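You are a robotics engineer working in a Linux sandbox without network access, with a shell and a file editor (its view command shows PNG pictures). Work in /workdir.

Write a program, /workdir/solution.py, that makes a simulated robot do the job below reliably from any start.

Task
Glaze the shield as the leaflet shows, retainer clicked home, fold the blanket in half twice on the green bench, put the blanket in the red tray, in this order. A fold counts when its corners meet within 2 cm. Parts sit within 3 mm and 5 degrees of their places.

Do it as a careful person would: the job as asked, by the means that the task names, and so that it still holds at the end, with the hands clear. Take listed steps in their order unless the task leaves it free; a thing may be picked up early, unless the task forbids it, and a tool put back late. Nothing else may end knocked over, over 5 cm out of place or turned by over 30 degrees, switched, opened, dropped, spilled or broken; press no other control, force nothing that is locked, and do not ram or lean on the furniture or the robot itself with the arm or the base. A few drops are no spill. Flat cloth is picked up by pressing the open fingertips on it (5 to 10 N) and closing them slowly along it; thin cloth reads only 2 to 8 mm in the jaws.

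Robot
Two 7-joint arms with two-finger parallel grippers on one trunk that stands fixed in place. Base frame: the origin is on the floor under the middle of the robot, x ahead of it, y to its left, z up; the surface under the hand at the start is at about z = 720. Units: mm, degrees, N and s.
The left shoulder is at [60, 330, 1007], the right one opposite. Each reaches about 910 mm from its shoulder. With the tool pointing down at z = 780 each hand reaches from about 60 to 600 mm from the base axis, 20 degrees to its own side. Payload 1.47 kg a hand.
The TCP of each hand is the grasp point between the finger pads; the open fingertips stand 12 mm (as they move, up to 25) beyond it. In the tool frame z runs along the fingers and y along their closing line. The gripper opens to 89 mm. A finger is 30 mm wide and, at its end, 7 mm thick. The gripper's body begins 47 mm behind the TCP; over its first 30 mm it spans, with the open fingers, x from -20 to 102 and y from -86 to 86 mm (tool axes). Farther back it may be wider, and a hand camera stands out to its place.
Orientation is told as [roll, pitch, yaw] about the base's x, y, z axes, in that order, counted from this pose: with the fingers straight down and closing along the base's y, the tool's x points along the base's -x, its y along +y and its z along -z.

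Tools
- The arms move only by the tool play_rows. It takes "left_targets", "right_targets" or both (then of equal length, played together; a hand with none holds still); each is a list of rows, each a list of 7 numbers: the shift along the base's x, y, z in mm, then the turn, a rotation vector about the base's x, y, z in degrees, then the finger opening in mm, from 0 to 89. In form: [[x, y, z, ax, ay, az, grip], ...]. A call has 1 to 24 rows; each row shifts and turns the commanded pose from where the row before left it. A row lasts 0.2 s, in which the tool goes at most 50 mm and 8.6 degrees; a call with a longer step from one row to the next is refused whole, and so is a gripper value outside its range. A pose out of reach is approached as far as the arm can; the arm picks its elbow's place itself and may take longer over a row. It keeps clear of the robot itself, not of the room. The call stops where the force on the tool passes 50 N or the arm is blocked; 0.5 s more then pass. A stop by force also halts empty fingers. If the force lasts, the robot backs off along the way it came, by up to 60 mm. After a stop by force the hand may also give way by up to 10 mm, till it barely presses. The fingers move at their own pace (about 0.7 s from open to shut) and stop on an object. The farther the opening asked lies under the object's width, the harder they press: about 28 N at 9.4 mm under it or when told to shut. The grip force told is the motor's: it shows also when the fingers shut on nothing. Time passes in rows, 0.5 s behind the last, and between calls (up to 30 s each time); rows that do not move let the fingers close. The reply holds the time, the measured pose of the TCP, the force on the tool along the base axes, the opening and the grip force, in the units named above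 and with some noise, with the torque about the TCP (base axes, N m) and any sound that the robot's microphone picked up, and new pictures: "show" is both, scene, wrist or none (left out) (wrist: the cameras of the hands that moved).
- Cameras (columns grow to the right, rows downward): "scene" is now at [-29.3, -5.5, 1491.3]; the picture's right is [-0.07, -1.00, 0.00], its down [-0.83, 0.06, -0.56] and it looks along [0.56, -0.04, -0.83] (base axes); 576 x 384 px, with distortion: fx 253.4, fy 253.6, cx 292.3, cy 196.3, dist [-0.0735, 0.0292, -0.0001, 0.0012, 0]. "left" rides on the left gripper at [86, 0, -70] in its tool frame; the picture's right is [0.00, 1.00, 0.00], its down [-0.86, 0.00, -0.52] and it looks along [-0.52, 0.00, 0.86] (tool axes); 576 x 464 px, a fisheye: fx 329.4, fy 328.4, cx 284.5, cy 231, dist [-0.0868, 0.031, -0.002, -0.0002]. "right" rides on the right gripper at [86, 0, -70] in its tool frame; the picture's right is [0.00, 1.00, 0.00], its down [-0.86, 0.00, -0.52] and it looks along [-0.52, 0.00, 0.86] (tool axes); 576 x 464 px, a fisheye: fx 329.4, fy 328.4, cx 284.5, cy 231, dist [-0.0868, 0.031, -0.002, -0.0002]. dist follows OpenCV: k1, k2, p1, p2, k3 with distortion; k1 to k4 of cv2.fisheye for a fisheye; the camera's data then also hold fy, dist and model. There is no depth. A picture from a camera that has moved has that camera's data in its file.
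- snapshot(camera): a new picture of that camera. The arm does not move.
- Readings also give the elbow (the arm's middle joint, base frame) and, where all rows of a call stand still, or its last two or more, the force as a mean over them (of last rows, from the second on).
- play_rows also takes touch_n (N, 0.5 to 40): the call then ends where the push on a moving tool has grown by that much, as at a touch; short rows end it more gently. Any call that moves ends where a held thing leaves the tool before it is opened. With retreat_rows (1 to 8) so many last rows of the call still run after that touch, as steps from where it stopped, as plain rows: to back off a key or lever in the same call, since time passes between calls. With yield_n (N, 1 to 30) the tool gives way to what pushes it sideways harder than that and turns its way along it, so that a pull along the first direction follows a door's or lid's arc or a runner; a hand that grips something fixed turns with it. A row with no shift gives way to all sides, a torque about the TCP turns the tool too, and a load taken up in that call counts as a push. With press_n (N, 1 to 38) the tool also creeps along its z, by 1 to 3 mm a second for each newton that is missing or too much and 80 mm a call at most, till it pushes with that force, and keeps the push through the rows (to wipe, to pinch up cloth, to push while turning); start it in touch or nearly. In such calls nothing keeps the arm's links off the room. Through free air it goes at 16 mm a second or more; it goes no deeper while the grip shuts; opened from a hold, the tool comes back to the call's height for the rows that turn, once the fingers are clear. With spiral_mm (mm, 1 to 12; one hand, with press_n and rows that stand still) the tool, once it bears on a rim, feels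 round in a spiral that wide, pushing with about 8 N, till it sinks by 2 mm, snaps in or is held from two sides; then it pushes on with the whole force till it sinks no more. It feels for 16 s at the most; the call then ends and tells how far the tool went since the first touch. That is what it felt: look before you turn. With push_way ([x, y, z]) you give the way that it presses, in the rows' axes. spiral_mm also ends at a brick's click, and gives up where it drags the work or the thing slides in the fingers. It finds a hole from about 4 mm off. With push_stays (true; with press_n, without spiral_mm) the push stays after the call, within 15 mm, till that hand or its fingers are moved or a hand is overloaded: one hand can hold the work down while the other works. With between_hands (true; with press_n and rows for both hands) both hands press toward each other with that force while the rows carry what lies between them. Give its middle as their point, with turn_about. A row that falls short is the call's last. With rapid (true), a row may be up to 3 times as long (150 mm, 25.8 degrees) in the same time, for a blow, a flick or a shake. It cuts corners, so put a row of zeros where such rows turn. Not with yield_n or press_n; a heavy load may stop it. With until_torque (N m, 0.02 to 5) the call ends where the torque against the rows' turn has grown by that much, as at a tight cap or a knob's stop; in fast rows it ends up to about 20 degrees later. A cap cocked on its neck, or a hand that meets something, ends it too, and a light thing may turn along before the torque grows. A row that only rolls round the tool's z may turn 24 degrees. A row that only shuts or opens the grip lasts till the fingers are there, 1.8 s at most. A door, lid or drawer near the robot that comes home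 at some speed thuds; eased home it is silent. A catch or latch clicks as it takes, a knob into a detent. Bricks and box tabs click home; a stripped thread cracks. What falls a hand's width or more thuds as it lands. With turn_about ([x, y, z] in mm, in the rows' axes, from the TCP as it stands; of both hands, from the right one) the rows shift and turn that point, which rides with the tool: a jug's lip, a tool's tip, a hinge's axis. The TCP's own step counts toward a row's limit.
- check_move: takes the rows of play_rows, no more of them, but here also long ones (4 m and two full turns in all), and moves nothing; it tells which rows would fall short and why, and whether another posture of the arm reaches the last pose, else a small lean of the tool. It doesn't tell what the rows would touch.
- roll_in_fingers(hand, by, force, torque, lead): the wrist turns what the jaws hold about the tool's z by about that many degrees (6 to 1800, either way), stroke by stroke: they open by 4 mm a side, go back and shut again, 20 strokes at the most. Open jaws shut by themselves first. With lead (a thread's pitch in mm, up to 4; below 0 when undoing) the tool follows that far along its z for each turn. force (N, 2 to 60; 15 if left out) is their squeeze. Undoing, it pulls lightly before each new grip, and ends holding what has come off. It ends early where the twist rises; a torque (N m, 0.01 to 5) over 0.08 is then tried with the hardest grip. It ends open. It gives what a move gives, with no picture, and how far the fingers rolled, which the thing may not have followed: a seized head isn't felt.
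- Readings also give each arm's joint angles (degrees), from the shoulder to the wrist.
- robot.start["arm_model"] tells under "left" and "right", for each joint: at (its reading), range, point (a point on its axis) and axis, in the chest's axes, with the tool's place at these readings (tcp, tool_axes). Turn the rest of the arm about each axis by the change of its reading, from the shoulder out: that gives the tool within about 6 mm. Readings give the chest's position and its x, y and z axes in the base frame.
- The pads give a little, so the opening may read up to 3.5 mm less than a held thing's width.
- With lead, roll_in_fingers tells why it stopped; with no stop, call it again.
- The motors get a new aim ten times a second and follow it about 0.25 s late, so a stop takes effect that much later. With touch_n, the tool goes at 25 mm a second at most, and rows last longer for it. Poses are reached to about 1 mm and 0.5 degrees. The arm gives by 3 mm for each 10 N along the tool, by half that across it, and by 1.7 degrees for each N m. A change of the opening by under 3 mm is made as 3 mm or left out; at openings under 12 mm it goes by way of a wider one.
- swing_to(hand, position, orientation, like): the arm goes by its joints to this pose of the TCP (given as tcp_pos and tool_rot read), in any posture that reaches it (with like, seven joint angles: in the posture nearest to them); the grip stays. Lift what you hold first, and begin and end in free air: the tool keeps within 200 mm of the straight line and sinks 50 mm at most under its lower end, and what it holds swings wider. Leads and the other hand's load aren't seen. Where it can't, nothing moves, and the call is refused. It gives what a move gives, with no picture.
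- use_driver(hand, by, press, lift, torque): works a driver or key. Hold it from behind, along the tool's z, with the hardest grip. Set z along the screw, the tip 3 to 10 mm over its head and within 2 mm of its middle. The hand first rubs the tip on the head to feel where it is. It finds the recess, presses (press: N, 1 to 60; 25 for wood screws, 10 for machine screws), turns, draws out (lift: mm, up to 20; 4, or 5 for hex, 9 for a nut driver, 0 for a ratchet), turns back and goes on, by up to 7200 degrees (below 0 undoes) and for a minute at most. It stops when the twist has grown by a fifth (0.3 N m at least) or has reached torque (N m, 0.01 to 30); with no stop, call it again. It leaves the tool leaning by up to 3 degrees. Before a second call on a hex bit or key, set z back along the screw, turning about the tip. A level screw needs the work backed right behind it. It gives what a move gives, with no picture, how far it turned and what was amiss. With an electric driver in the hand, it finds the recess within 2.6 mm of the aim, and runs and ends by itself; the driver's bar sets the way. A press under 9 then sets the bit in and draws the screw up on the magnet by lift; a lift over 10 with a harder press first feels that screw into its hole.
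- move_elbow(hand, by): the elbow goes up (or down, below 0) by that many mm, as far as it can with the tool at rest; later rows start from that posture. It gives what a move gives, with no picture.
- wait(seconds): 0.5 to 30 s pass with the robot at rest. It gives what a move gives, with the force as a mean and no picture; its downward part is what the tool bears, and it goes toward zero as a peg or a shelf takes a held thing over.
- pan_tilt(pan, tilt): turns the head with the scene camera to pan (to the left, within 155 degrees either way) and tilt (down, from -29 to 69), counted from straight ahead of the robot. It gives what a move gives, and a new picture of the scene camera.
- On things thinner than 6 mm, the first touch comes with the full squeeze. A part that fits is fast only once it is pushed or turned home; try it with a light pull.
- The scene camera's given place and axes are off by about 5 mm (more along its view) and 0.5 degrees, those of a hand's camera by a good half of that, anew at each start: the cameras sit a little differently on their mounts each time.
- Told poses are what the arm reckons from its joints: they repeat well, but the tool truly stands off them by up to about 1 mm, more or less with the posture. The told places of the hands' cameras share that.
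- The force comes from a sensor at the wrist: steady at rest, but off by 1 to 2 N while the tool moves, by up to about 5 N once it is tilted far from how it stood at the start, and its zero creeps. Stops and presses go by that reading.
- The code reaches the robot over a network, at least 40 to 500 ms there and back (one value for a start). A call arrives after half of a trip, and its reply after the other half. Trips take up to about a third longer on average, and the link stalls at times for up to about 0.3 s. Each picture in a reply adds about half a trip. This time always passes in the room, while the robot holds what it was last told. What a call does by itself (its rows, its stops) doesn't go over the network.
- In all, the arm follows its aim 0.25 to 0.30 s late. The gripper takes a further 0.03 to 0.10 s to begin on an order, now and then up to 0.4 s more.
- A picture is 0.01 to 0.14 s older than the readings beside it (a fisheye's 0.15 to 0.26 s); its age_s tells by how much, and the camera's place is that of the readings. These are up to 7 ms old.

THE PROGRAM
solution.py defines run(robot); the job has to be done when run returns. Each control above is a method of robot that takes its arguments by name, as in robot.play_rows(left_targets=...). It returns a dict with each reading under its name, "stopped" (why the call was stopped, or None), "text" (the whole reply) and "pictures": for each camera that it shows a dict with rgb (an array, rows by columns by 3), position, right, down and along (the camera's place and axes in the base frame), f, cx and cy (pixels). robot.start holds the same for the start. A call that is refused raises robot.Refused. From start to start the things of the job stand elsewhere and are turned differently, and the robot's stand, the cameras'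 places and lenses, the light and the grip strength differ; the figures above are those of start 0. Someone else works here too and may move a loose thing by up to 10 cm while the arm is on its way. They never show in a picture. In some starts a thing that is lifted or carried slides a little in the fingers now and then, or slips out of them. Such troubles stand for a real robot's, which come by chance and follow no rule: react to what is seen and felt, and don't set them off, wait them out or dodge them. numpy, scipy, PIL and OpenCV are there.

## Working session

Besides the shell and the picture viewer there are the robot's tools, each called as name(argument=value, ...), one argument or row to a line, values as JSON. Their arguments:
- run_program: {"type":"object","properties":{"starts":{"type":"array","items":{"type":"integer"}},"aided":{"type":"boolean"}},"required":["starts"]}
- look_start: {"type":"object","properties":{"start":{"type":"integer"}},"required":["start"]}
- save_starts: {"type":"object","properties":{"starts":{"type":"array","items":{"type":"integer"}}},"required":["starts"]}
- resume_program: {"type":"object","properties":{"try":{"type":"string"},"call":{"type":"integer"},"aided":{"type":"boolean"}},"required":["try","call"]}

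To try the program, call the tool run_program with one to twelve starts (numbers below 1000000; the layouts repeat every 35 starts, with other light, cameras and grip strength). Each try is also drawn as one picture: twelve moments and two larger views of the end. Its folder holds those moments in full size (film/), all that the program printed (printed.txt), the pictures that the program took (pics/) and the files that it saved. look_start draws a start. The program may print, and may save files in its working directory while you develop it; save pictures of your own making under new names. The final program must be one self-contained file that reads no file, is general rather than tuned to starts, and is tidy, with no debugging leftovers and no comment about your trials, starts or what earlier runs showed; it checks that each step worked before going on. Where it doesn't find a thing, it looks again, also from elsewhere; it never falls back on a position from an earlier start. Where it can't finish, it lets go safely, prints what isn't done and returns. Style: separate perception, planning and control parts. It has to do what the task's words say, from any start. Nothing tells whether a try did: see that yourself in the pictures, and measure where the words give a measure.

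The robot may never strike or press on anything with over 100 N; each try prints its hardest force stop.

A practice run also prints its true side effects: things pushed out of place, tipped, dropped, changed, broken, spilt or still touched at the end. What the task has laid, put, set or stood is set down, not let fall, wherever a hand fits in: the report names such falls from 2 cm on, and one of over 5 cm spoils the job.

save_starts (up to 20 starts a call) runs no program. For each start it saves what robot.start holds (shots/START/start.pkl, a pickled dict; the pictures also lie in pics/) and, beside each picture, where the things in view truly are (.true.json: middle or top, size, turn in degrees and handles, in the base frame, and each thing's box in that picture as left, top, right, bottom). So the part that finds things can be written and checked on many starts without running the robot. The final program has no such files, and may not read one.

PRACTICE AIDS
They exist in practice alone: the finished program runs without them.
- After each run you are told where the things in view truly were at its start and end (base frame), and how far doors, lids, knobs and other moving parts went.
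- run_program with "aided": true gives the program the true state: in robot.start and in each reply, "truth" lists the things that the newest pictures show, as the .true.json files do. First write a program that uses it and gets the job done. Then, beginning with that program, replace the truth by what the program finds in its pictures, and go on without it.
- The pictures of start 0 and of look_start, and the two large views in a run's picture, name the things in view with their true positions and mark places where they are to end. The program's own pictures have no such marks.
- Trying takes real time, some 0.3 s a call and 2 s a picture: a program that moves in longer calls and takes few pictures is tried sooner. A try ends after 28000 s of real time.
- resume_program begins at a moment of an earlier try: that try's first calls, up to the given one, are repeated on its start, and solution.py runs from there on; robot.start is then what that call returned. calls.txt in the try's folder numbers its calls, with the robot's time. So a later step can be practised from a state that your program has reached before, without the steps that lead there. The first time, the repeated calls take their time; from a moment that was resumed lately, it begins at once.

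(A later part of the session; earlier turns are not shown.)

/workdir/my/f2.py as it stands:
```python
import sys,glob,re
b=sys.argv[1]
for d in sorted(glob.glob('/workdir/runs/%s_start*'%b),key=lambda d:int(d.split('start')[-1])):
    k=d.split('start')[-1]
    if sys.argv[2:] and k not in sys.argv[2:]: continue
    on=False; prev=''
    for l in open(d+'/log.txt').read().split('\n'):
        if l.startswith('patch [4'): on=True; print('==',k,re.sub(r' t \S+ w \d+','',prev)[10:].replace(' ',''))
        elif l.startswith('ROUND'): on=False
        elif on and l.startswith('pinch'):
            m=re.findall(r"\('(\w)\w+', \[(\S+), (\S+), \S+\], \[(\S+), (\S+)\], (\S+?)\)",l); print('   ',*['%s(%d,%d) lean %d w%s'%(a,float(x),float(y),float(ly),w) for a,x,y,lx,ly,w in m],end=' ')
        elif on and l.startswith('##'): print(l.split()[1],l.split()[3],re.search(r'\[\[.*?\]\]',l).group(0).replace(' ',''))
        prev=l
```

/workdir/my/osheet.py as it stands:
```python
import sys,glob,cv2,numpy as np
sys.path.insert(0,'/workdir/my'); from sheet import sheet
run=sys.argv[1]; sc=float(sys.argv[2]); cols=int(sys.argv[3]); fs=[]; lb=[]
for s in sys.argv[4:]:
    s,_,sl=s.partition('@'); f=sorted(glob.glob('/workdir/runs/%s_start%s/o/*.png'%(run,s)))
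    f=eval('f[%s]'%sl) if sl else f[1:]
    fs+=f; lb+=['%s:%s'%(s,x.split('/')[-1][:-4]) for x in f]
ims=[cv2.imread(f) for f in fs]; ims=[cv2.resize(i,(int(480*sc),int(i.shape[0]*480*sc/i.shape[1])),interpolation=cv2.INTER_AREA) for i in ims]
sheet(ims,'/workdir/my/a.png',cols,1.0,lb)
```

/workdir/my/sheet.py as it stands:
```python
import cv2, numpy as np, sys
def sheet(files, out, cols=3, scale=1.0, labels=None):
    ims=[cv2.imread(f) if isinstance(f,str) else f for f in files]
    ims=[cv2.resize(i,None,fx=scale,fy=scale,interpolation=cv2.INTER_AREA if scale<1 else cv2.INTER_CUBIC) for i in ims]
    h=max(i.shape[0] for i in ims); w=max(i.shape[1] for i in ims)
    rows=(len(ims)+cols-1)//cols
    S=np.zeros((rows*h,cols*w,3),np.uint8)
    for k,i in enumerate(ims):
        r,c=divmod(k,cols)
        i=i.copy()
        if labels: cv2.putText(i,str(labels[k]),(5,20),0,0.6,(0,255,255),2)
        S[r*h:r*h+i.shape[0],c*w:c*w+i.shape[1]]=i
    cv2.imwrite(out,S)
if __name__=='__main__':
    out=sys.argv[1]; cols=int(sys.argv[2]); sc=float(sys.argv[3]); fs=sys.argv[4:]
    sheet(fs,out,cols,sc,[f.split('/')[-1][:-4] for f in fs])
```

```bash
cd /workdir && python3 my/f2.py 026 | cut -c1-220; ls runs/029_start48/v | tr '\n' ' '
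```

```text
== 35 call233[[316,163,722],[317,-235,721],[314,-233,722],[316,153,723]][398,3,386,10,396,388][405.2206.5]0.97
    l(496,-31) lean 0 w6.3 r(336,-32) lean 0 w7.8 gripped 240 [[317,152,722],[318,-215,721],[315,-213,722],[317,143,723]]
    l(496,-31) lean 0 w4.1 r(336,-32) lean 0 w4.8 gripped 244 [[313,134,722],[316,-195,721],[313,-193,722],[313,124,723]]
lifted 245 [[404,161,749],[410,152,749],[408,151,755],[407,165,758]]
placed 247 [[407,-8,726],[415,-12,721],[411,-26,721],[411,-15,727]]
survey 251 [[406,0,726],[415,-4,721],[410,-17,721],[410,-7,727]]
== 36 call221[[358,-225,724],[363,-226,722],[354,166,721],[353,158,734]][5,392,8,383,391,384][407.4206.]0.96
    l(534,-28) lean 0 w4.0 r(375,-31) lean 0 w6.8 gripped 228 [[358,-210,724],[363,-211,722],[355,152,721],[354,144,735]]
    l(534,-28) lean 0 w4.0 r(375,-31) lean 0 w5.2 gripped 232 [[358,-193,724],[363,-194,722],[355,135,721],[355,127,735]]
lifted 233 [[456,148,754],[462,155,749],[457,157,747],[457,172,758]]
placed 235 [[450,4,721],[456,16,721],[451,25,722],[456,20,743]]
survey 241 [[450,4,721],[455,16,721],[450,25,722],[456,15,743]]
== 37 call189[[362,264,724],[363,-131,722],[366,-133,721],[365,260,722]][395,3,393,5,397,391][405.205.1]0.97
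    l(543,67) lean 0 w5.0 r(384,66) lean 0 w2.5 smoothed 199 [[358,259,724],[360,-119,722],[367,-129,721],[368,263,724]]
    l(543,67) lean 0 w5.8 r(390,66) lean 0 w2.5 smoothed 210 [[356,254,723],[358,-117,722],[365,-127,721],[372,264,725]]
    l(543,67) lean 0 w6.1 r(379,66) lean 0 w2.5 smoothed 220 [[360,253,722],[361,-120,721],[367,-129,721],[374,263,725]]
== 38 call214[[312,-131,721],[319,-133,721],[314,263,721],[317,257,742]][7,396,6,388,394,390][403.5205.5]0.97
    l(493,70) lean 0 w6.0 r(335,70) lean 0 w3.2 smoothed 224 [[312,-124,721],[318,-127,721],[308,259,721],[311,254,743]]
    l(493,70) lean 0 w7.2 r(341,70) lean 0 w4.8 gripped 230 [[310,-108,721],[317,-110,721],[314,250,721],[317,244,743]]
    l(493,70) lean 0 w4.0 r(341,70) lean 0 w4.0 gripped 234 [[311,-87,721],[317,-90,721],[315,234,721],[318,228,743]]
    l(493,70) lean 0 w4.0 r(341,70) lean 0 w4.8 gripped 238 [[315,-73,721],[321,-76,721],[315,219,721],[318,212,743]]
lifted 239 [[406,261,755],[423,258,749],[405,263,752],[404,289,761]]
placed 241 [[406,57,721],[420,68,723],[407,77,723],[412,74,744]]
survey 246 [[407,62,721],[420,74,723],[408,83,723],[412,81,744]]
== 39 call211[[311,-132,723],[312,-132,721],[315,266,721],[317,258,741]][1,398,8,390,398,390][403.5205.5]0.96
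    l(493,72) lean 0 w2.0 r(334,72) lean 0 w6.8 gripped 217 [[312,-111,723],[313,-111,721],[312,254,721],[314,246,742]]
    l(493,72) lean 0 w4.0 r(334,72) lean 0 w4.8 gripped 221 [[312,-91,723],[312,-92,721],[298,237,721],[301,228,742]]
lifted 222 [[399,263,762],[427,266,731],[411,262,733],[396,278,756]]
placed 224 [[385,54,721],[412,94,721],[387,93,721],[384,73,741]]
survey 229 [[385,62,721],[412,101,721],[388,101,721],[384,82,739]]
== 39 call385[[316,267,721],[320,256,739],[317,-127,730],[319,-126,727]][11,383,2,393,394,382][403.2204.9]0.97
    l(494,75) lean 0 w6.0 r(336,74) lean 0 w6.8 gripped 391 [[316,256,721],[320,245,739],[317,-106,730],[319,-106,727]]
    l(494,75) lean 0 w4.0 r(336,74) lean 0 w4.4 gripped 395 [[321,245,721],[323,232,739],[317,-88,730],[319,-87,727]]
lifted 396 [[427,261,733],[417,280,763],[406,246,757],[411,258,757]]
placed 398 [[420,103,721],[414,80,743],[401,64,721],[406,73,721]]
survey 403 [[420,108,721],[415,86,744],[402,69,721],[406,78,721]]
== 40 call209[[307,-231,725],[309,-229,723],[311,168,724],[309,156,724]][2,397,12,387,399,385][405.1205.3]0.97
    l(480,-28) lean 0 w6.5 r(321,-28) lean 0 w6.8 gripped 216 [[306,-210,725],[308,-209,723],[308,155,724],[306,144,724]]
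    l(480,-28) lean 0 w5.2 r(321,-28) lean 0 w4.8 gripped 220 [[306,-191,725],[308,-190,723],[307,137,723],[306,126,724]]
lifted 221 [[410,158,753],[413,159,751],[410,168,749],[410,178,759]]
placed 223 [[404,-20,721],[407,-12,721],[405,-4,726],[405,-10,728]]
survey 227 [[398,-20,721],[402,-11,721],[399,-4,726],[399,-11,728]]
== 42 call293[[360,166,723],[363,162,721],[363,-230,721],[359,-225,727]][5,392,6,391,396,387][403.9203.8]0.97
    l(537,-28) lean 0 w2.4 r(380,-29) lean 0 w2.4 smoothed 304 [[358,163,721],[364,165,721],[366,-223,721],[363,-217,727]]
    l(537,-28) lean 0 w2.8 r(386,-29) lean 0 w2.8 smoothed 314 [[367,162,721],[374,166,721],[357,-211,721],[354,-205,727]]
    l(537,-28) lean 0 w4.0 r(375,-29) lean 0 w4.8 gripped 320 [[357,146,721],[364,150,721],[364,-209,721],[361,-203,727]]
    l(537,-28) lean 0 w4.8 r(375,-29) lean 0 w6.4 gripped 324 [[357,130,721],[364,134,721],[364,-194,721],[361,-188,727]]
lifted 325 [[455,159,755],[462,161,752],[462,157,750],[461,149,753]]
placed 327 [[455,-6,724],[458,-10,723],[458,-14,721],[456,-21,721]]
survey 331 [[454,1,724],[457,-2,723],[457,-6,721],[456,-13,721]]
== 43 call269[[413,-180,724],[417,-178,722],[415,214,721],[413,208,733]][4,392,6,388,394,386][403.6205.1]0.97
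    l(594,18) lean 0 w3.9 r(436,18) lean 0 w7.0 gripped 275 [[412,-160,724],[417,-158,722],[419,203,721],[418,197,734]]
    l(594,18) lean 0 w5.1 r(436,18) lean 0 w6.6 gripped 279 [[412,-142,724],[417,-141,722],[416,185,721],[415,179,734]]
lifted 280 [[470,189,752],[475,190,754],[470,192,749],[470,216,754]]
placed 282 [[468,25,721],[474,32,721],[468,41,722],[470,40,737]]
survey 286 [[467,32,721],[473,38,721],[467,47,722],[469,46,737]]
== 44 call372[[410,-172,730],[424,214,721],[431,220,721],[414,-175,721]][386,9,395,5,392,389][406.7206.1]0.96
    l(599,20) lean 0 w4.1 r(440,25) lean 0 w6.7 gripped 378 [[414,-154,731],[424,201,721],[430,206,721],[418,-157,721]]
    l(599,20) lean 0 w4.1 r(440,25) lean 0 w4.1 gripped 382 [[417,-139,731],[429,188,721],[438,197,721],[421,-143,721]]
    l(599,20) lean 0 w4.1 r(440,25) lean 0 w4.1 gripped 386 [[418,-123,731],[427,172,721],[439,184,721],[424,-133,721]]
    l(599,20) lean 0 w3.6 r(440,25) lean 0 w4.1 gripped 390 [[429,-120,732],[434,167,721],[447,180,721],[437,-131,721]]
smoothed 394 [[428,-140,731],[434,190,721],[447,203,721],[437,-150,721]]
    l(599,20) lean 0 w4.1 r(446,25) lean 0 w4.3 gripped 400 [[429,-121,731],[436,169,721],[449,182,721],[439,-134,721]]
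    l(599,20) lean 0 w3.1 r(446,25) lean 0 w10.1 gripped 404 [[432,-108,733],[441,157,721],[455,170,721],[443,-122,721]]
    l(599,20) lean 0 w4.1 r(446,25) lean 0 w4.3 gripped 408 [[430,-94,732],[444,145,721],[460,160,721],[441,-110,721]]
lifted 409 [[477,177,778],[491,187,779],[503,190,759],[494,188,759]]
placed 411 [[477,-31,721],[491,-7,726],[502,8,725],[492,5,728]]
survey 416 [[479,-32,721],[492,-2,724],[503,12,722],[493,10,724]]
== 45 call222[[315,263,721],[313,256,723],[314,-135,724],[316,-133,723]][7,391,2,396,398,389][403.7205.3]0.96
    l(492,67) lean 0 w6.1 r(333,66) lean 0 w7.0 gripped 228 [[312,249,721],[310,242,723],[314,-115,724],[316,-113,723]]
    l(492,67) lean 0 w3.8 r(333,66) lean 0 w5.1 gripped 232 [[312,232,721],[310,225,723],[315,-98,724],[317,-96,723]]
lifted 233 [[410,263,747],[411,263,753],[411,251,752],[414,258,751]]
placed 235 [[407,93,724],[408,91,726],[406,76,721],[411,85,721]]
survey 239 [[406,92,724],[407,90,726],[406,76,721],[410,85,721]]
011_right.json 011_right.png 013_left.json 013_left.png 015_right.json 015_right.png 017_left.json 017_left.png 018_left.json 018_left.png 025_right.json 025_right.png 026_right.json 026_right.png 036_right.json 036_right.png 037_right.json 037_right.png 044_right.json 044_right.png 054_left.json 054_left.png 069_left.json 069_left.png 077_left.json 077_left.png 090_left.json 090_left.png 103_left.json 103_left.png 111_left.json 111_left.png 121_left.json 121_left.png 121_right.json 121_right.png 121_scene.json 121_scene.png 125_left.json 125_left.png 134_left.json 134_left.png 134_right.json 134_right.png 134_scene.json 134_scene.png 139_left.json 139_left.png 141_right.json 141_right.png 143_left.json 143_left.png 145_right.json 145_right.png 147_left.json 147_left.png 148_left.json 148_left.png 155_left.json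 155_left.png 162_left.json 162_left.png 169_left.json 169_left.png 170_left.json 170_left.png 177_left.json 177_left.png 184_right.json 184_right.png 185_right.json 185_right.png 
```

```bash
cd /workdir && awk '/^#99 /,/^#106 /' runs/029_start50/calls.log | cut -c1-250; echo ======; awk '/^#26 /,/^#33 /' runs/027_start37/calls.log | cut -c1-250; for k in 47 48 49 50 51 52 53 58; do grep -A3 "## gripped" runs/029_start$k/log.txt | grep together | tr '\n' ' '; echo; done
```

```text
#99 play_rows {} t=257.9 w=1256(+3)
    l n=4 p[587.7, -25.6, 756.6] r[0.0, -0.2, -179.8] F[-0.1, 0.0, 0.0] w69.8/0.0 q[34 47 -1 83  1 50 34]
    r n=4 p[431.3, -26.6, 757.1] r[0.2, 0.1, 0.1] F[0.6, 0.0, -0.5] w69.8/0.1 q[  23   24   16  126  -12   32 -132]
#100 play_rows {'touch_n': 3} t=259.7 w=1263(+7)
    l n=6 p[587.1, -25.8, 740.7] r[0.0, 0.3, -179.8] F[0.0, 0.2, 1.3] w69.8/0.3 q[35 48 -1 84  1 47 34]
    r n=6 p[431.4, -26.0, 741.9] r[0.1, -0.4, -0.3] F[0.5, 0.1, 1.4] w69.8/0.4 q[  24   26   15  126  -14   29 -130]
    STOP stopped in row 6 (right hand): the force on the tool changed by as much as was asked; the commanded pose now lies on the row's line, as far along as the tool got
    cloth [[413, -232, 721], [417, 163, 721], [412, 166, 723], [410, -225, 722]] 0.5 732.0
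#101 play_rows {'press_n': 8} t=264.8 w=1299(+36)
    l n=10 p[588.4, -26.9, 746.5] r[0.4, 0.2, -180.0] F[-1.4, 0.4, 8.1] w11.5/25.6 q[34 48  0 84  1 48 34]
    r n=10 p[432.4, -24.4, 747.9] r[0.3, -0.5, -0.4] F[1.3, 0.2, 8.3] w12.1/27.0 q[  23   25   16  126  -13   30 -131]
    cloth [[412, -208, 721], [420, 140, 721], [416, 144, 723], [409, -198, 722]] 0.46 741.0
#102 play_rows {} t=265.6 w=1305(+6)
    l n=1 p[586.3, -25.3, 751.8] r[0.1, 0.0, -180.0] F[-0.2, 0.1, -0.1] w11.5/25.7 q[34 47 -1 84  1 48 34]
    r n=1 p[430.8, -27.2, 755.1] r[0.0, -0.1, -0.3] F[0.5, 0.1, 0.0] w11.5/25.6 q[  22   24   16  126  -13   31 -131]
    cloth [[420, -218, 721], [415, 139, 721], [411, 142, 723], [416, -208, 722]] 0.46 748.0
#103 play_rows {} t=269.1 w=1326(+20)
    l n=10 p[650.1, 154.8, 941.6] r[-0.1, 0.3, -180.0] F[-0.4, -0.5, -0.3] w11.5/25.6 q[-17  39  49  79 -30  75  33]
    r n=10 p[493.6, 156.5, 940.7] r[0.1, 0.1, 0.1] F[0.6, 0.0, -0.4] w11.5/25.4 q[  36   40   21   66  -14   76 -125]
    cloth [[505, 110, 721], [606, 200, 727], [473, 186, 753], [497, 145, 734]] 0.13 933.0
#104 play_rows {} t=272.6 w=1347(+21)
    l n=14 p[650.7, -109.0, 758.0] r[10.1, -0.1, -179.7] F[-0.6, 0.0, 0.7] w11.5/25.4 q[ 19  74  40  45 -33  64  44]
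    r n=14 p[493.5, -113.1, 758.1] r[-0.1, -0.3, 0.2] F[0.5, -0.2, -0.1] w11.5/25.5 q[  11   24   15  125  -12   32 -145]
    cloth [[537, 107, 721], [680, 127, 722], [463, 45, 721], [498, 44, 721]] 0.33 750.0
#105 play_rows {'show': 'both'} t=273.5 w=1354(+7)
    l n=1 p[650.8, -108.6, 758.0] r[10.1, -0.1, -179.7] F[-0.6, 0.0, 0.7] w11.5/26.0 q[ 19  74  40  45 -33  64  44]
    r n=1 p[493.6, -112.9, 758.5] r[-0.1, -0.3, 0.2] F[0.7, -0.2, -0.3] w11.5/25.5 q[  11   24   15  125  -12   32 -145]
#106 play_rows {} t=279.7 w=1373(+19)
======
#26 play_rows {} t=434.9 w=1104(+4)
    l n=4 p[539.0, 66.1, 756.2] r[0.3, 0.0, 179.7] F[-0.5, 0.5, 0.2] w69.8/0.1 q[ 21  32   8 110  -6  38  33]
    r n=4 p[381.5, 67.8, 757.6] r[-0.1, 0.1, 0.1] F[0.4, -0.2, 0.2] w69.5/0.0 q[  24   30   28  118  -23   37 -113]
#27 play_rows {'touch_n': 3} t=436.6 w=1111(+6)
    l n=6 p[539.2, 66.6, 741.4] r[0.2, 0.0, -179.8] F[-0.3, 0.3, 0.6] w69.8/0.4 q[ 22  34   8 110  -7  36  34]
    r n=6 p[381.6, 67.0, 741.5] r[-0.1, 0.1, 0.1] F[0.3, 0.2, 1.9] w69.5/0.5 q[  24   32   27  118  -25   35 -112]
    STOP stopped in row 5 (right hand): the force on the tool changed by as much as was asked; the commanded pose now lies on the row's line, as far along as the tool got
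    cloth [[367, 258, 724], [362, -130, 725], [365, -133, 721], [365, 259, 723]] 0.51 729.0
#28 play_rows {'press_n': 8} t=441.3 w=1149(+38)
    l n=10 p[540.4, 65.5, 747.4] r[0.2, 0.1, -179.6] F[-1.7, 1.4, 8.2] w11.2/27.9 q[ 22  34   7 110  -7  37  34]
    r n=10 p[384.0, 67.9, 747.5] r[0.1, -0.2, -0.3] F[1.3, -0.5, 7.4] w11.5/26.3 q[  24   32   27  118  -24   36 -112]
    cloth [[373, 231, 725], [358, -99, 725], [361, -102, 721], [371, 231, 723]] 0.44 746.0
#29 play_rows {} t=442.1 w=1155(+7)
    l n=1 p[538.6, 66.7, 753.3] r[0.1, 0.0, -179.5] F[-0.6, 0.3, 0.1] w10.8/26.5 q[ 22  33   8 110  -6  37  34]
    r n=1 p[381.5, 65.9, 754.4] r[-0.1, 0.1, -0.2] F[0.4, -0.1, -0.2] w11.2/26.3 q[  24   31   28  118  -24   36 -112]
    cloth [[369, 231, 724], [350, -99, 725], [353, -103, 721], [367, 232, 723]] 0.44 751.0
#30 play_rows {} t=444.9 w=1173(+18)
    l n=10 p[636.7, 249.0, 941.5] r[0.0, 0.0, 179.8] F[-0.5, 0.5, -0.2] w10.8/27.4 q[-9 24 21 91 -9 67 14]
    r n=10 p[479.3, 247.2, 941.1] r[8.0, 0.1, 0.2] F[0.7, -0.1, -0.1] w11.5/26.4 q[  39   54   30   47  -20   77 -120]
    cloth [[462, 260, 756], [455, 245, 745], [456, 250, 738], [460, 249, 752]] 0.06 935.0
#31 play_rows {} t=448.9 w=1195(+23)
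    l n=14 p[635.4, -20.6, 758.3] r[0.0, -0.1, 179.8] F[-0.4, 0.4, 0.3] w10.8/27.4 q[ 52  61 -35  67  35  62  15]
    r n=14 p[480.1, -20.2, 758.9] r[0.2, -0.2, -0.1] F[0.3, 0.1, 0.2] w11.2/26.3 q[  10   32   27  116  -23   37 -128]
    cloth [[464, 143, 728], [455, 139, 721], [456, 154, 721], [461, 145, 728]] 0.24 754.0
#32 play_rows {'show': 'both'} t=449.8 w=1202(+6)
    l n=1 p[635.3, -20.2, 758.5] r[0.0, -0.1, 179.8] F[-0.5, 0.3, 0.2] w10.8/26.8 q[ 52  61 -35  67  35  62  15]
    r n=1 p[480.0, -20.2, 758.8] r[0.2, -0.2, -0.1] F[0.6, -0.1, 0.2] w11.2/26.1 q[  10   32   27  116  -23   37 -128]
#33 play_rows {} t=451.4 w=1207(+6)
together None [3.5, 11.2] together None [3.5, 11.2] 
together None [3.2, 12.9] together None [3.2, 12.9] 
together None [3.6, 8.3] together None [3.6, 8.3] 
together None [11.5, 11.5] together None [11.5, 11.5] together None [3.7, 11.2] together None [3.7, 11.2] 
together None [4.0, 10.4] together None [4.0, 10.4] 
together None [10.5, 11.3] together None [10.5, 11.3] 
together None [4.2, 11.8] together None [4.2, 11.0] 
together None [10.4, 11.3] together None [10.4, 11.3] 
```

```bash
cd /workdir && python3 my/sheet.py my/a.png 3 0.9 runs/029_start50/v/105_scene.png runs/029_start50/v/105_left.png runs/029_start50/v/105_right.png runs/027_start37/v/032_scene.png runs/027_start37/v/032_left.png runs/027_start37/v/032_right.png; ls runs/029_start50/o runs/027_start37/o; diff runs/027_start37/solution.py runs/029_start50/solution.py | grep -c .
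```

```text
runs/027_start37/o:
001.png
009.png
023.png
037.png

runs/029_start50/o:
015.png
034.png
045.png
056.png
071.png
080.png
094.png
110.png
114.png
134.png
145.png
160.png
168.png
182.png
197.png
131
```

View /workdir/my/a.png

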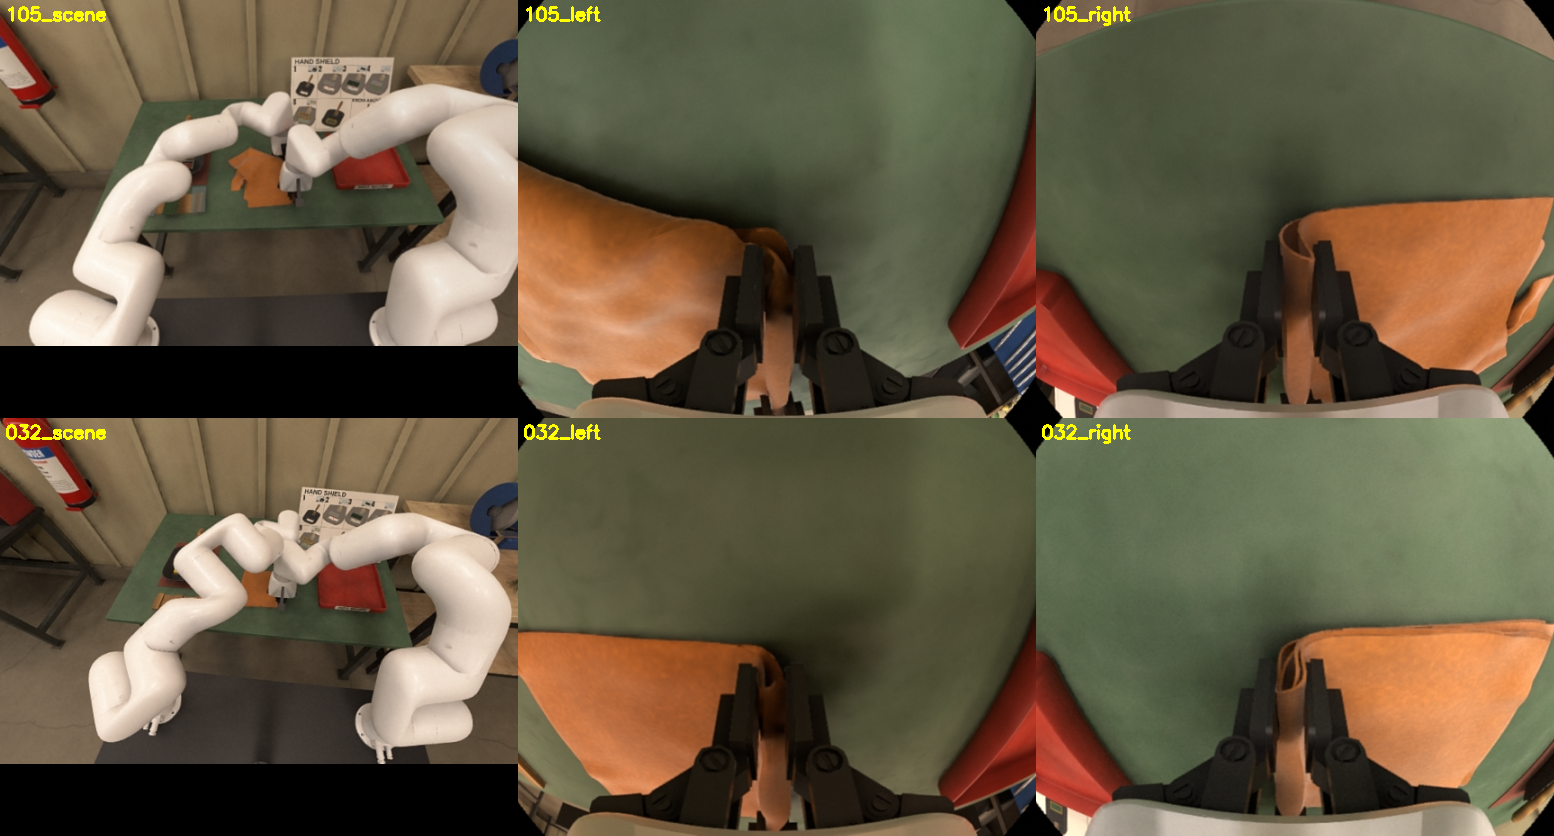

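```bash
cd /workdir && grep -n "def take_both_plies" -A22 runs/026_start35/solution.py; grep -n "def second_fold" -A40 runs/026_start35/solution.py | cut -d- -f2- ; for k in 37 42 38; do echo == $k; python3 - <<EOF
import re
L=open('runs/026_start$k/calls.log').read().split('\n#')
lo={37:(188,222),42:(292,326),38:(213,240)}[$k]
for b in L:
    b=b.lstrip('#'); n=int(b.split()[0])
    if lo[0]<=n<=lo[1] and 'cloth' in b:
        ws=re.findall(r' w([\d.]+)/',b); print(n, re.search(r'\{.*?\}',b).group(0), ws, b.split('cloth')[1].split('\n')[0])
EOF
done
```

```text
1639:    def take_both_plies(self, poses):
1640-        """Pinches up the strip's two plies, then once more to get them deep into the jaws; returns what hangs below."""
1641-        hands = self.hands
1642-        if not self.close_on(poses, lift=12) or hands.width("right") < 4.2:
1643-            return None
1644-        self.spy("gripped")
1645-        length = BLANKET / 2 - 12
1646-        for opening in (44, 36, 30):
1647-            hands.set_grip(dict.fromkeys(HANDS, opening), rate=20, rest=0)
1648-            self.gather(poses, opening, 12, press=10)
1649-            length -= 0.44 * (opening - 6)
1650-            self.spy("gripped")
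1651-            if self.holding() and 4.2 < hands.width("right") < 8.5:
1652-                return length
1653-        return None
1654-
1655-    def smooth_out(self, poses):
1656-        """Undoes a pinch by opening the fingers while they press on the cloth."""
1657-        held = [hand for hand in poses if self.holding(hand)]
1658-        if held:
1659-            self.hands.follow({hand: [poses[hand].shifted(dz=-8)] for hand in held}, step=5, touch_n=3)
1660-            self.hands.play({hand: [[0] * 6 + [width] for width in (0, 0, 15, 30, 45)] for hand in held}, press_n=7)
1661-            self.let_go(*held)
1664:    def second_fold(self, strip):
        """Lifts the strip by the middles of its long edges and lays both halves down sideways."""
        hands, layout = self.hands, self.layout
        angle = wrap(heading(strip.axis) - 90, 180)
        self.park("right")
        for inset in self.INSET + np.array([0, 6, -5]):
            span = strip.size[1] - 20 - inset
            centre = strip.centre + (inset - 20) / 2 * towards(angle) + self.DELTA * towards(angle + 90)
            poses = tandem_poses(centre, 0, span, angle, PINCH_OPENING)
            hands.travel("left", poses["left"].shifted(dz=110), grip=PINCH_OPENING)
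            hands.travel("right", poses["right"].shifted(-40, 0, 110), grip=PINCH_OPENING)
            length = self.take_both_plies(poses)
            if length is not None:
                break
            self.smooth_out(poses)
        else:
            return False
        depth = min(225, 572 - layout.front)
        start = min(190, 270 - layout.middle)
        if not self.together(tandem_poses(centre, 100, span, angle),
                             tandem_poses(layout.place(depth, start), length + 30, span), step=35):
            return False
        self.spy("lifted")
        way = ((start - 12, length + 3, 0), (start - 80, length - 20, 0), (start - 150, length - 65, 0),
               (-85, 48, 9), (-128, 22, 21), (-130, 11, 30))
        if not self.together(*(tandem_poses(layout.place(depth, aside), height, span, back=back)
                               for aside, height, back in way), step=30):
            return False
        self.spy("placed")
        self.let_go(*HANDS, opening=20)
        return True

    def locate_tray(self):
        pose = looking_at("right", at(self.layout.tray.centre, BENCH_Z), 380, -90, slant=0.2)
        self.park("left")
        grid, red = find_tray(self.hands.travel("right", pose, grip=PINCH_OPENING, look=True), TRAY_RIM_Z)
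        if red is not None and np.abs(enclose(grid, red).size - 2 * TRAY_HALF).max() < 25:
            self.layout = self.layout._replace(tray=enclose(grid, red))

    def feel_front(self, y):
        """Finds the bench's front edge by touch."""
== 37
193 {'touch_n': 3} ['44.6', '45.4']  [[363, 264, 724], [362, -130, 722], [365, -131, 721], [366, 260, 722]] 0.51 731.0
194 {'press_n': 7} ['5.0', '2.5']  [[366, 248, 724], [365, -111, 722], [372, -119, 721], [373, 249, 724]] 0.48 741.0
195 {} ['5.0', '2.5']  [[363, 249, 724], [366, -113, 722], [373, -121, 721], [371, 251, 724]] 0.47 748.0
196 {'touch_n': 3} ['5.0', '2.5']  [[363, 250, 724], [366, -113, 722], [373, -122, 721], [373, 254, 725]] 0.48 743.0
197 {'press_n': 7} ['45.4', '45.4']  [[359, 259, 724], [360, -119, 722], [367, -129, 721], [369, 263, 724]] 0.5 735.0
199 {} ['45.4', '45.4']  [[358, 259, 724], [360, -119, 722], [367, -129, 721], [368, 263, 724]] 0.5 735.0
204 {'touch_n': 3} ['45.4', '45.4']  [[359, 259, 724], [360, -119, 722], [367, -129, 721], [368, 263, 724]] 0.5 734.0
205 {'press_n': 7} ['5.8', '2.5']  [[367, 248, 723], [364, -108, 722], [371, -118, 721], [381, 256, 725]] 0.49 741.0
206 {} ['5.8', '2.5']  [[362, 247, 723], [365, -111, 722], [373, -120, 721], [377, 257, 725]] 0.48 747.0
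207 {'touch_n': 3} ['5.8', '2.5']  [[364, 248, 723], [365, -111, 722], [373, -120, 721], [379, 258, 725]] 0.49 742.0
208 {'press_n': 7} ['45.7', '44.6']  [[357, 254, 722], [358, -117, 722], [365, -127, 721], [372, 264, 725]] 0.5 737.0
210 {} ['45.4', '44.6']  [[356, 254, 723], [358, -117, 722], [365, -127, 721], [372, 264, 725]] 0.5 737.0
214 {'touch_n': 3} ['45.7', '44.6']  [[357, 254, 722], [357, -117, 722], [364, -127, 721], [372, 264, 725]] 0.5 737.0
215 {'press_n': 7} ['6.1', '3.6']  [[358, 238, 723], [358, -100, 721], [364, -110, 721], [372, 248, 725]] 0.47 742.0
216 {} ['6.1', '2.5']  [[357, 242, 723], [363, -110, 721], [370, -119, 721], [372, 252, 725]] 0.48 749.0
217 {'touch_n': 3} ['6.1', '2.5']  [[364, 247, 723], [363, -110, 721], [370, -119, 721], [378, 256, 725]] 0.48 744.0
218 {'press_n': 7} ['45.4', '45.4']  [[360, 253, 723], [361, -120, 721], [367, -129, 721], [374, 263, 725]] 0.49 738.0
220 {} ['44.6', '45.4']  [[360, 253, 722], [361, -120, 721], [367, -129, 721], [374, 263, 725]] 0.51 737.0
== 42
298 {'touch_n': 3} ['44.4', '44.8']  [[360, 165, 723], [363, 162, 721], [363, -230, 721], [359, -224, 727]] 0.51 732.0
299 {'press_n': 7} ['2.4', '2.4']  [[366, 150, 722], [371, 149, 721], [364, -212, 721], [360, -206, 726]] 0.46 743.0
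300 {} ['2.4', '2.4']  [[362, 151, 722], [368, 152, 721], [365, -213, 721], [361, -207, 727]] 0.46 751.0
301 {'touch_n': 3} ['2.4', '2.4']  [[363, 151, 721], [370, 154, 721], [366, -214, 721], [362, -208, 727]] 0.46 744.0
302 {'press_n': 7} ['44.8', '45.2']  [[358, 163, 721], [364, 165, 721], [366, -223, 721], [362, -217, 727]] 0.5 735.0
303 {} ['44.8', '45.2']  [[358, 163, 721], [364, 165, 721], [366, -223, 721], [363, -217, 727]] 0.5 735.0
308 {'touch_n': 3} ['44.8', '45.2']  [[358, 163, 721], [364, 165, 721], [366, -223, 721], [362, -217, 727]] 0.5 735.0
309 {'press_n': 7} ['2.8', '2.8']  [[364, 148, 721], [371, 153, 721], [359, -201, 721], [356, -195, 727]] 0.45 742.0
310 {} ['2.8', '2.8']  [[364, 150, 721], [371, 154, 721], [359, -201, 721], [356, -195, 727]] 0.45 748.0
311 {'touch_n': 3} ['2.8', '2.8']  [[365, 151, 721], [371, 156, 721], [359, -201, 721], [356, -195, 727]] 0.46 743.0
312 {'press_n': 7} ['45.6', '45.2']  [[367, 161, 721], [374, 166, 721], [356, -210, 721], [354, -205, 727]] 0.48 743.0
314 {} ['45.6', '45.2']  [[367, 162, 721], [374, 166, 721], [357, -211, 721], [354, -205, 727]] 0.49 742.0
318 {'touch_n': 3} ['45.6', '45.2']  [[367, 162, 721], [374, 167, 721], [356, -211, 721], [354, -206, 727]] 0.49 741.0
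319 {'press_n': 7} ['4.4', '4.8']  [[361, 148, 721], [368, 152, 721], [364, -207, 721], [361, -202, 727]] 0.46 742.0
320 {} ['4.0', '4.8']  [[357, 146, 721], [364, 150, 721], [364, -209, 721], [361, -203, 727]] 0.46 747.0
322 {'touch_n': 3} ['44.0', '43.6']  [[358, 146, 721], [364, 150, 721], [364, -209, 721], [361, -203, 727]] 0.46 747.0
323 {'press_n': 10} ['4.8', '6.4']  [[361, 130, 721], [368, 134, 721], [363, -191, 721], [360, -185, 727]] 0.42 755.0
324 {} ['4.8', '6.4']  [[357, 130, 721], [364, 134, 721], [364, -194, 721], [361, -188, 727]] 0.42 762.0
325 {} ['4.8', '6.4']  [[455, 159, 755], [462, 161, 752], [462, 157, 750], [461, 149, 753]] 0.05 949.0
326 {} ['4.8', '6.4']  [[455, -6, 724], [458, -10, 723], [458, -14, 721], [456, -21, 721]] 0.22 761.0
== 38
218 {'touch_n': 3} ['45.2', '44.8']  [[312, -130, 721], [318, -132, 721], [315, 263, 721], [318, 257, 742]] 0.5 742.0
219 {'press_n': 7} ['6.0', '3.6']  [[310, -108, 721], [317, -111, 721], [317, 248, 721], [320, 242, 743]] 0.47 743.0
220 {} ['6.0', '3.2']  [[311, -109, 721], [317, -111, 721], [313, 250, 721], [316, 244, 743]] 0.46 746.0
221 {'touch_n': 3} ['6.0', '3.2']  [[310, -109, 721], [317, -111, 721], [313, 250, 721], [316, 244, 743]] 0.46 743.0
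222 {'press_n': 7} ['44.8', '44.8']  [[312, -124, 721], [318, -127, 721], [308, 259, 721], [311, 253, 743]] 0.5 743.0
224 {} ['44.8', '44.8']  [[312, -124, 721], [318, -127, 721], [308, 259, 721], [311, 254, 743]] 0.5 743.0
228 {'touch_n': 3} ['44.8', '44.8']  [[311, -124, 721], [318, -126, 721], [312, 261, 721], [315, 256, 743]] 0.5 743.0
229 {'press_n': 7} ['7.2', '5.2']  [[309, -106, 721], [315, -109, 721], [317, 250, 721], [321, 244, 743]] 0.47 743.0
230 {} ['7.2', '4.8']  [[310, -108, 721], [317, -110, 721], [314, 250, 721], [317, 244, 743]] 0.46 748.0
231 {} ['44.0', '44.0']  [[311, -111, 721], [318, -113, 721], [314, 253, 721], [317, 247, 743]] 0.46 747.0
232 {'touch_n': 3} ['44.4', '44.0']  [[311, -111, 721], [318, -113, 721], [315, 254, 721], [318, 248, 743]] 0.46 747.0
233 {'press_n': 10} ['4.0', '6.4']  [[311, -89, 721], [318, -92, 721], [320, 236, 721], [323, 230, 744]] 0.42 754.0
234 {} ['4.0', '4.0']  [[311, -87, 721], [317, -90, 721], [315, 234, 721], [318, 228, 743]] 0.42 761.0
235 {} ['36.0', '36.0']  [[311, -91, 721], [318, -93, 721], [315, 235, 721], [318, 229, 742]] 0.42 760.0
236 {'touch_n': 3} ['36.0', '36.0']  [[313, -94, 721], [320, -96, 721], [318, 237, 721], [321, 231, 743]] 0.44 759.0
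237 {'press_n': 10} ['4.0', '5.2']  [[314, -72, 721], [321, -74, 721], [322, 222, 721], [326, 216, 744]] 0.38 766.0
238 {} ['4.0', '4.8']  [[315, -73, 721], [321, -76, 721], [315, 219, 721], [318, 212, 743]] 0.38 772.0
239 {} ['4.0', '4.8']  [[406, 261, 755], [423, 258, 749], [405, 263, 752], [404, 289, 761]] 0.06 948.0
240 {} ['3.6', '4.8']  [[406, 57, 721], [420, 68, 723], [407, 77, 723], [412, 75, 744]] 0.2 769.0
```

```bash
cd /workdir && python3 my/cs.py 026 | grep -v "^  " | cut -c1-100; grep -v "^together" runs/029_start54/log.txt | cut -c1-170 | sed -n 3,60p; python3 my/osheet.py 029 0.5 6 54 57
```

```text
35 glazed 0)] 250.90 w 413 e0 e391 
36 glazed 0)] 191.10 w 336 e0 e397 
37 glazed 0)] 205.30 w 355 e0 e398 
38 glazed 0)] 168.80 w 282 e0 e393 
39 glazed 0)] 188.90 w 280 e0 e394 
40 glazed 0)] 162.80 w 262 e0 e393 
41 glazed )] 650.40 w 1101 FINISHED 1105
42 glazed 0)] 193.20 w 303 e0 e0 e396 clear ['right'] 
43 glazed 0)] 231.30 w 370 e0 e0 e392 
44 glazed 0)] 414.20 w 641 e0 e393 
45 glazed 0)] 166.90 w 262 e0 e296 e395 
46 glazed 0)] 269.70 w 442 e0 e0 e390 e0 e390 
layout Layout(front=np.float64(285.59999999999997), left=np.float64(351.3), tray=Patch(centre=array([ 564.1, -262.7]), axis=array([1., 0.]), size=array([267., 264.]), fil
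## survey call 17 t 38.90 w 87 [[524, 113, 721], [610, -8, 721], [387, -23, 721], [421, 143, 722]] [148, 223, 169, 107, 193, 241] [251.3 230.6] 0.71
pinch [('right', [433.0, -46.0, 743.0], [0.0, 0.0], 0.0)]
pinch [('right', [434.0, -48.0, 743.0], [0.0, 0.0], 2.4)]
pinch [('left', [509.0, 232.0, 743.0], [0.0, 0.0], 5.5)]
stretched 388.80
## survey call 43 t 103.60 w 644 [[717, 312, 721], [452, 125, 721], [645, -26, 760], [512, 43, 723]] [324, 245, 149, 338, 345, 101] [344.3 330.6] 0.59
end 0.00
pinch [('left', [500.0, 116.0, 743.0], [0.0, 0.0], 2.4)]
stretched 302.58
## survey call 54 t 135.80 w 837 [[385, 236, 743], [640, 258, 730], [662, -47, 721], [451, -124, 721]] [255, 305, 224, 366, 396, 426] [406.2 321.7] 0.83
end 380.11
pinch [('left', [444.0, 241.0, 743.0], [0.0, 0.0], 0.0), ('right', [512.0, -104.0, 743.0], [0.0, 0.0], 3.1)]
pinch [('left', [444.0, 241.0, 743.0], [0.0, 0.0], 0.0)]
pinch [('left', [508.0, 236.0, 743.0], [0.0, 0.0], 3.1)]
stretched 364.10
## survey call 86 t 215.10 w 1181 [[572, 273, 753], [620, 319, 721], [407, 74, 725], [617, -82, 728]] [66, 324, 261, 357, 258, 401] [411.2 308.4] 0.66
end 0.00
pinch [('left', [455.0, 91.0, 743.0], [0.0, 0.0], 1.7)]
stretched 314.64
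## survey call 97 t 247.20 w 1319 [[314, -70, 723], [334, 315, 721], [640, 253, 728], [668, -23, 721]] [385, 312, 277, 357, 458, 475] [408.9 399.2] 0.91
end 0.00
pinch [('right', [357.0, -30.0, 743.0], [0.0, 0.0], 1.7)]
pinch [('right', [371.0, -5.0, 743.0], [0.0, 0.0], 2.4)]
stretched 439.36
## survey call 134 t 329.70 w 1699 [[653, -126, 727], [450, 118, 721], [645, 305, 737], [446, 76, 727]] [317, 270, 303, 289, 431, 42] [512.7 272.8] 0.52
end 0.00
pinch [('right', [503.0, 89.0, 743.0], [0.0, 0.0], 1.9)]
pinch [('left', [458.0, 222.0, 743.0], [0.0, 0.0], 2.4)]
stretched 387.19
CRASH Traceback (most recent call last):
  File "solution.py", line 1908, in run
    try: fn(Spy(robot))
         ~~^^^^^^^^^^^^
  File "solution.py", line 1964, in experiment
    DevFolder(H).fold_and_stow(); note('FINISHED', int(time.time() - T0))
    ~~~~~~~~~~~~~~~~~~~~~~~~~~^^
  File "solution.py", line 1816, in fold_and_stow
    strip = self.first_fold(self.flatten()) and folded_patch(self.survey(30, 380), BLANKET, slack)
                            ~~~~~~~~~~~~^^
  File "solution.py", line 1659, in flatten
    end, laid = self.spread(), False
                ~~~~~~~~~~~^^
  File "solution.py", line 1539, in spread
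    self.spy("turn")
    ~~~~~~~~^^^^^^^^
  File "solution.py", line 1934, in spy
    if time.time() - T0 > s.LIMIT: raise Trouble('time')
                                   ^^^^^^^^^^^^^^^^^^^^^
<run_path>.Trouble: time
```

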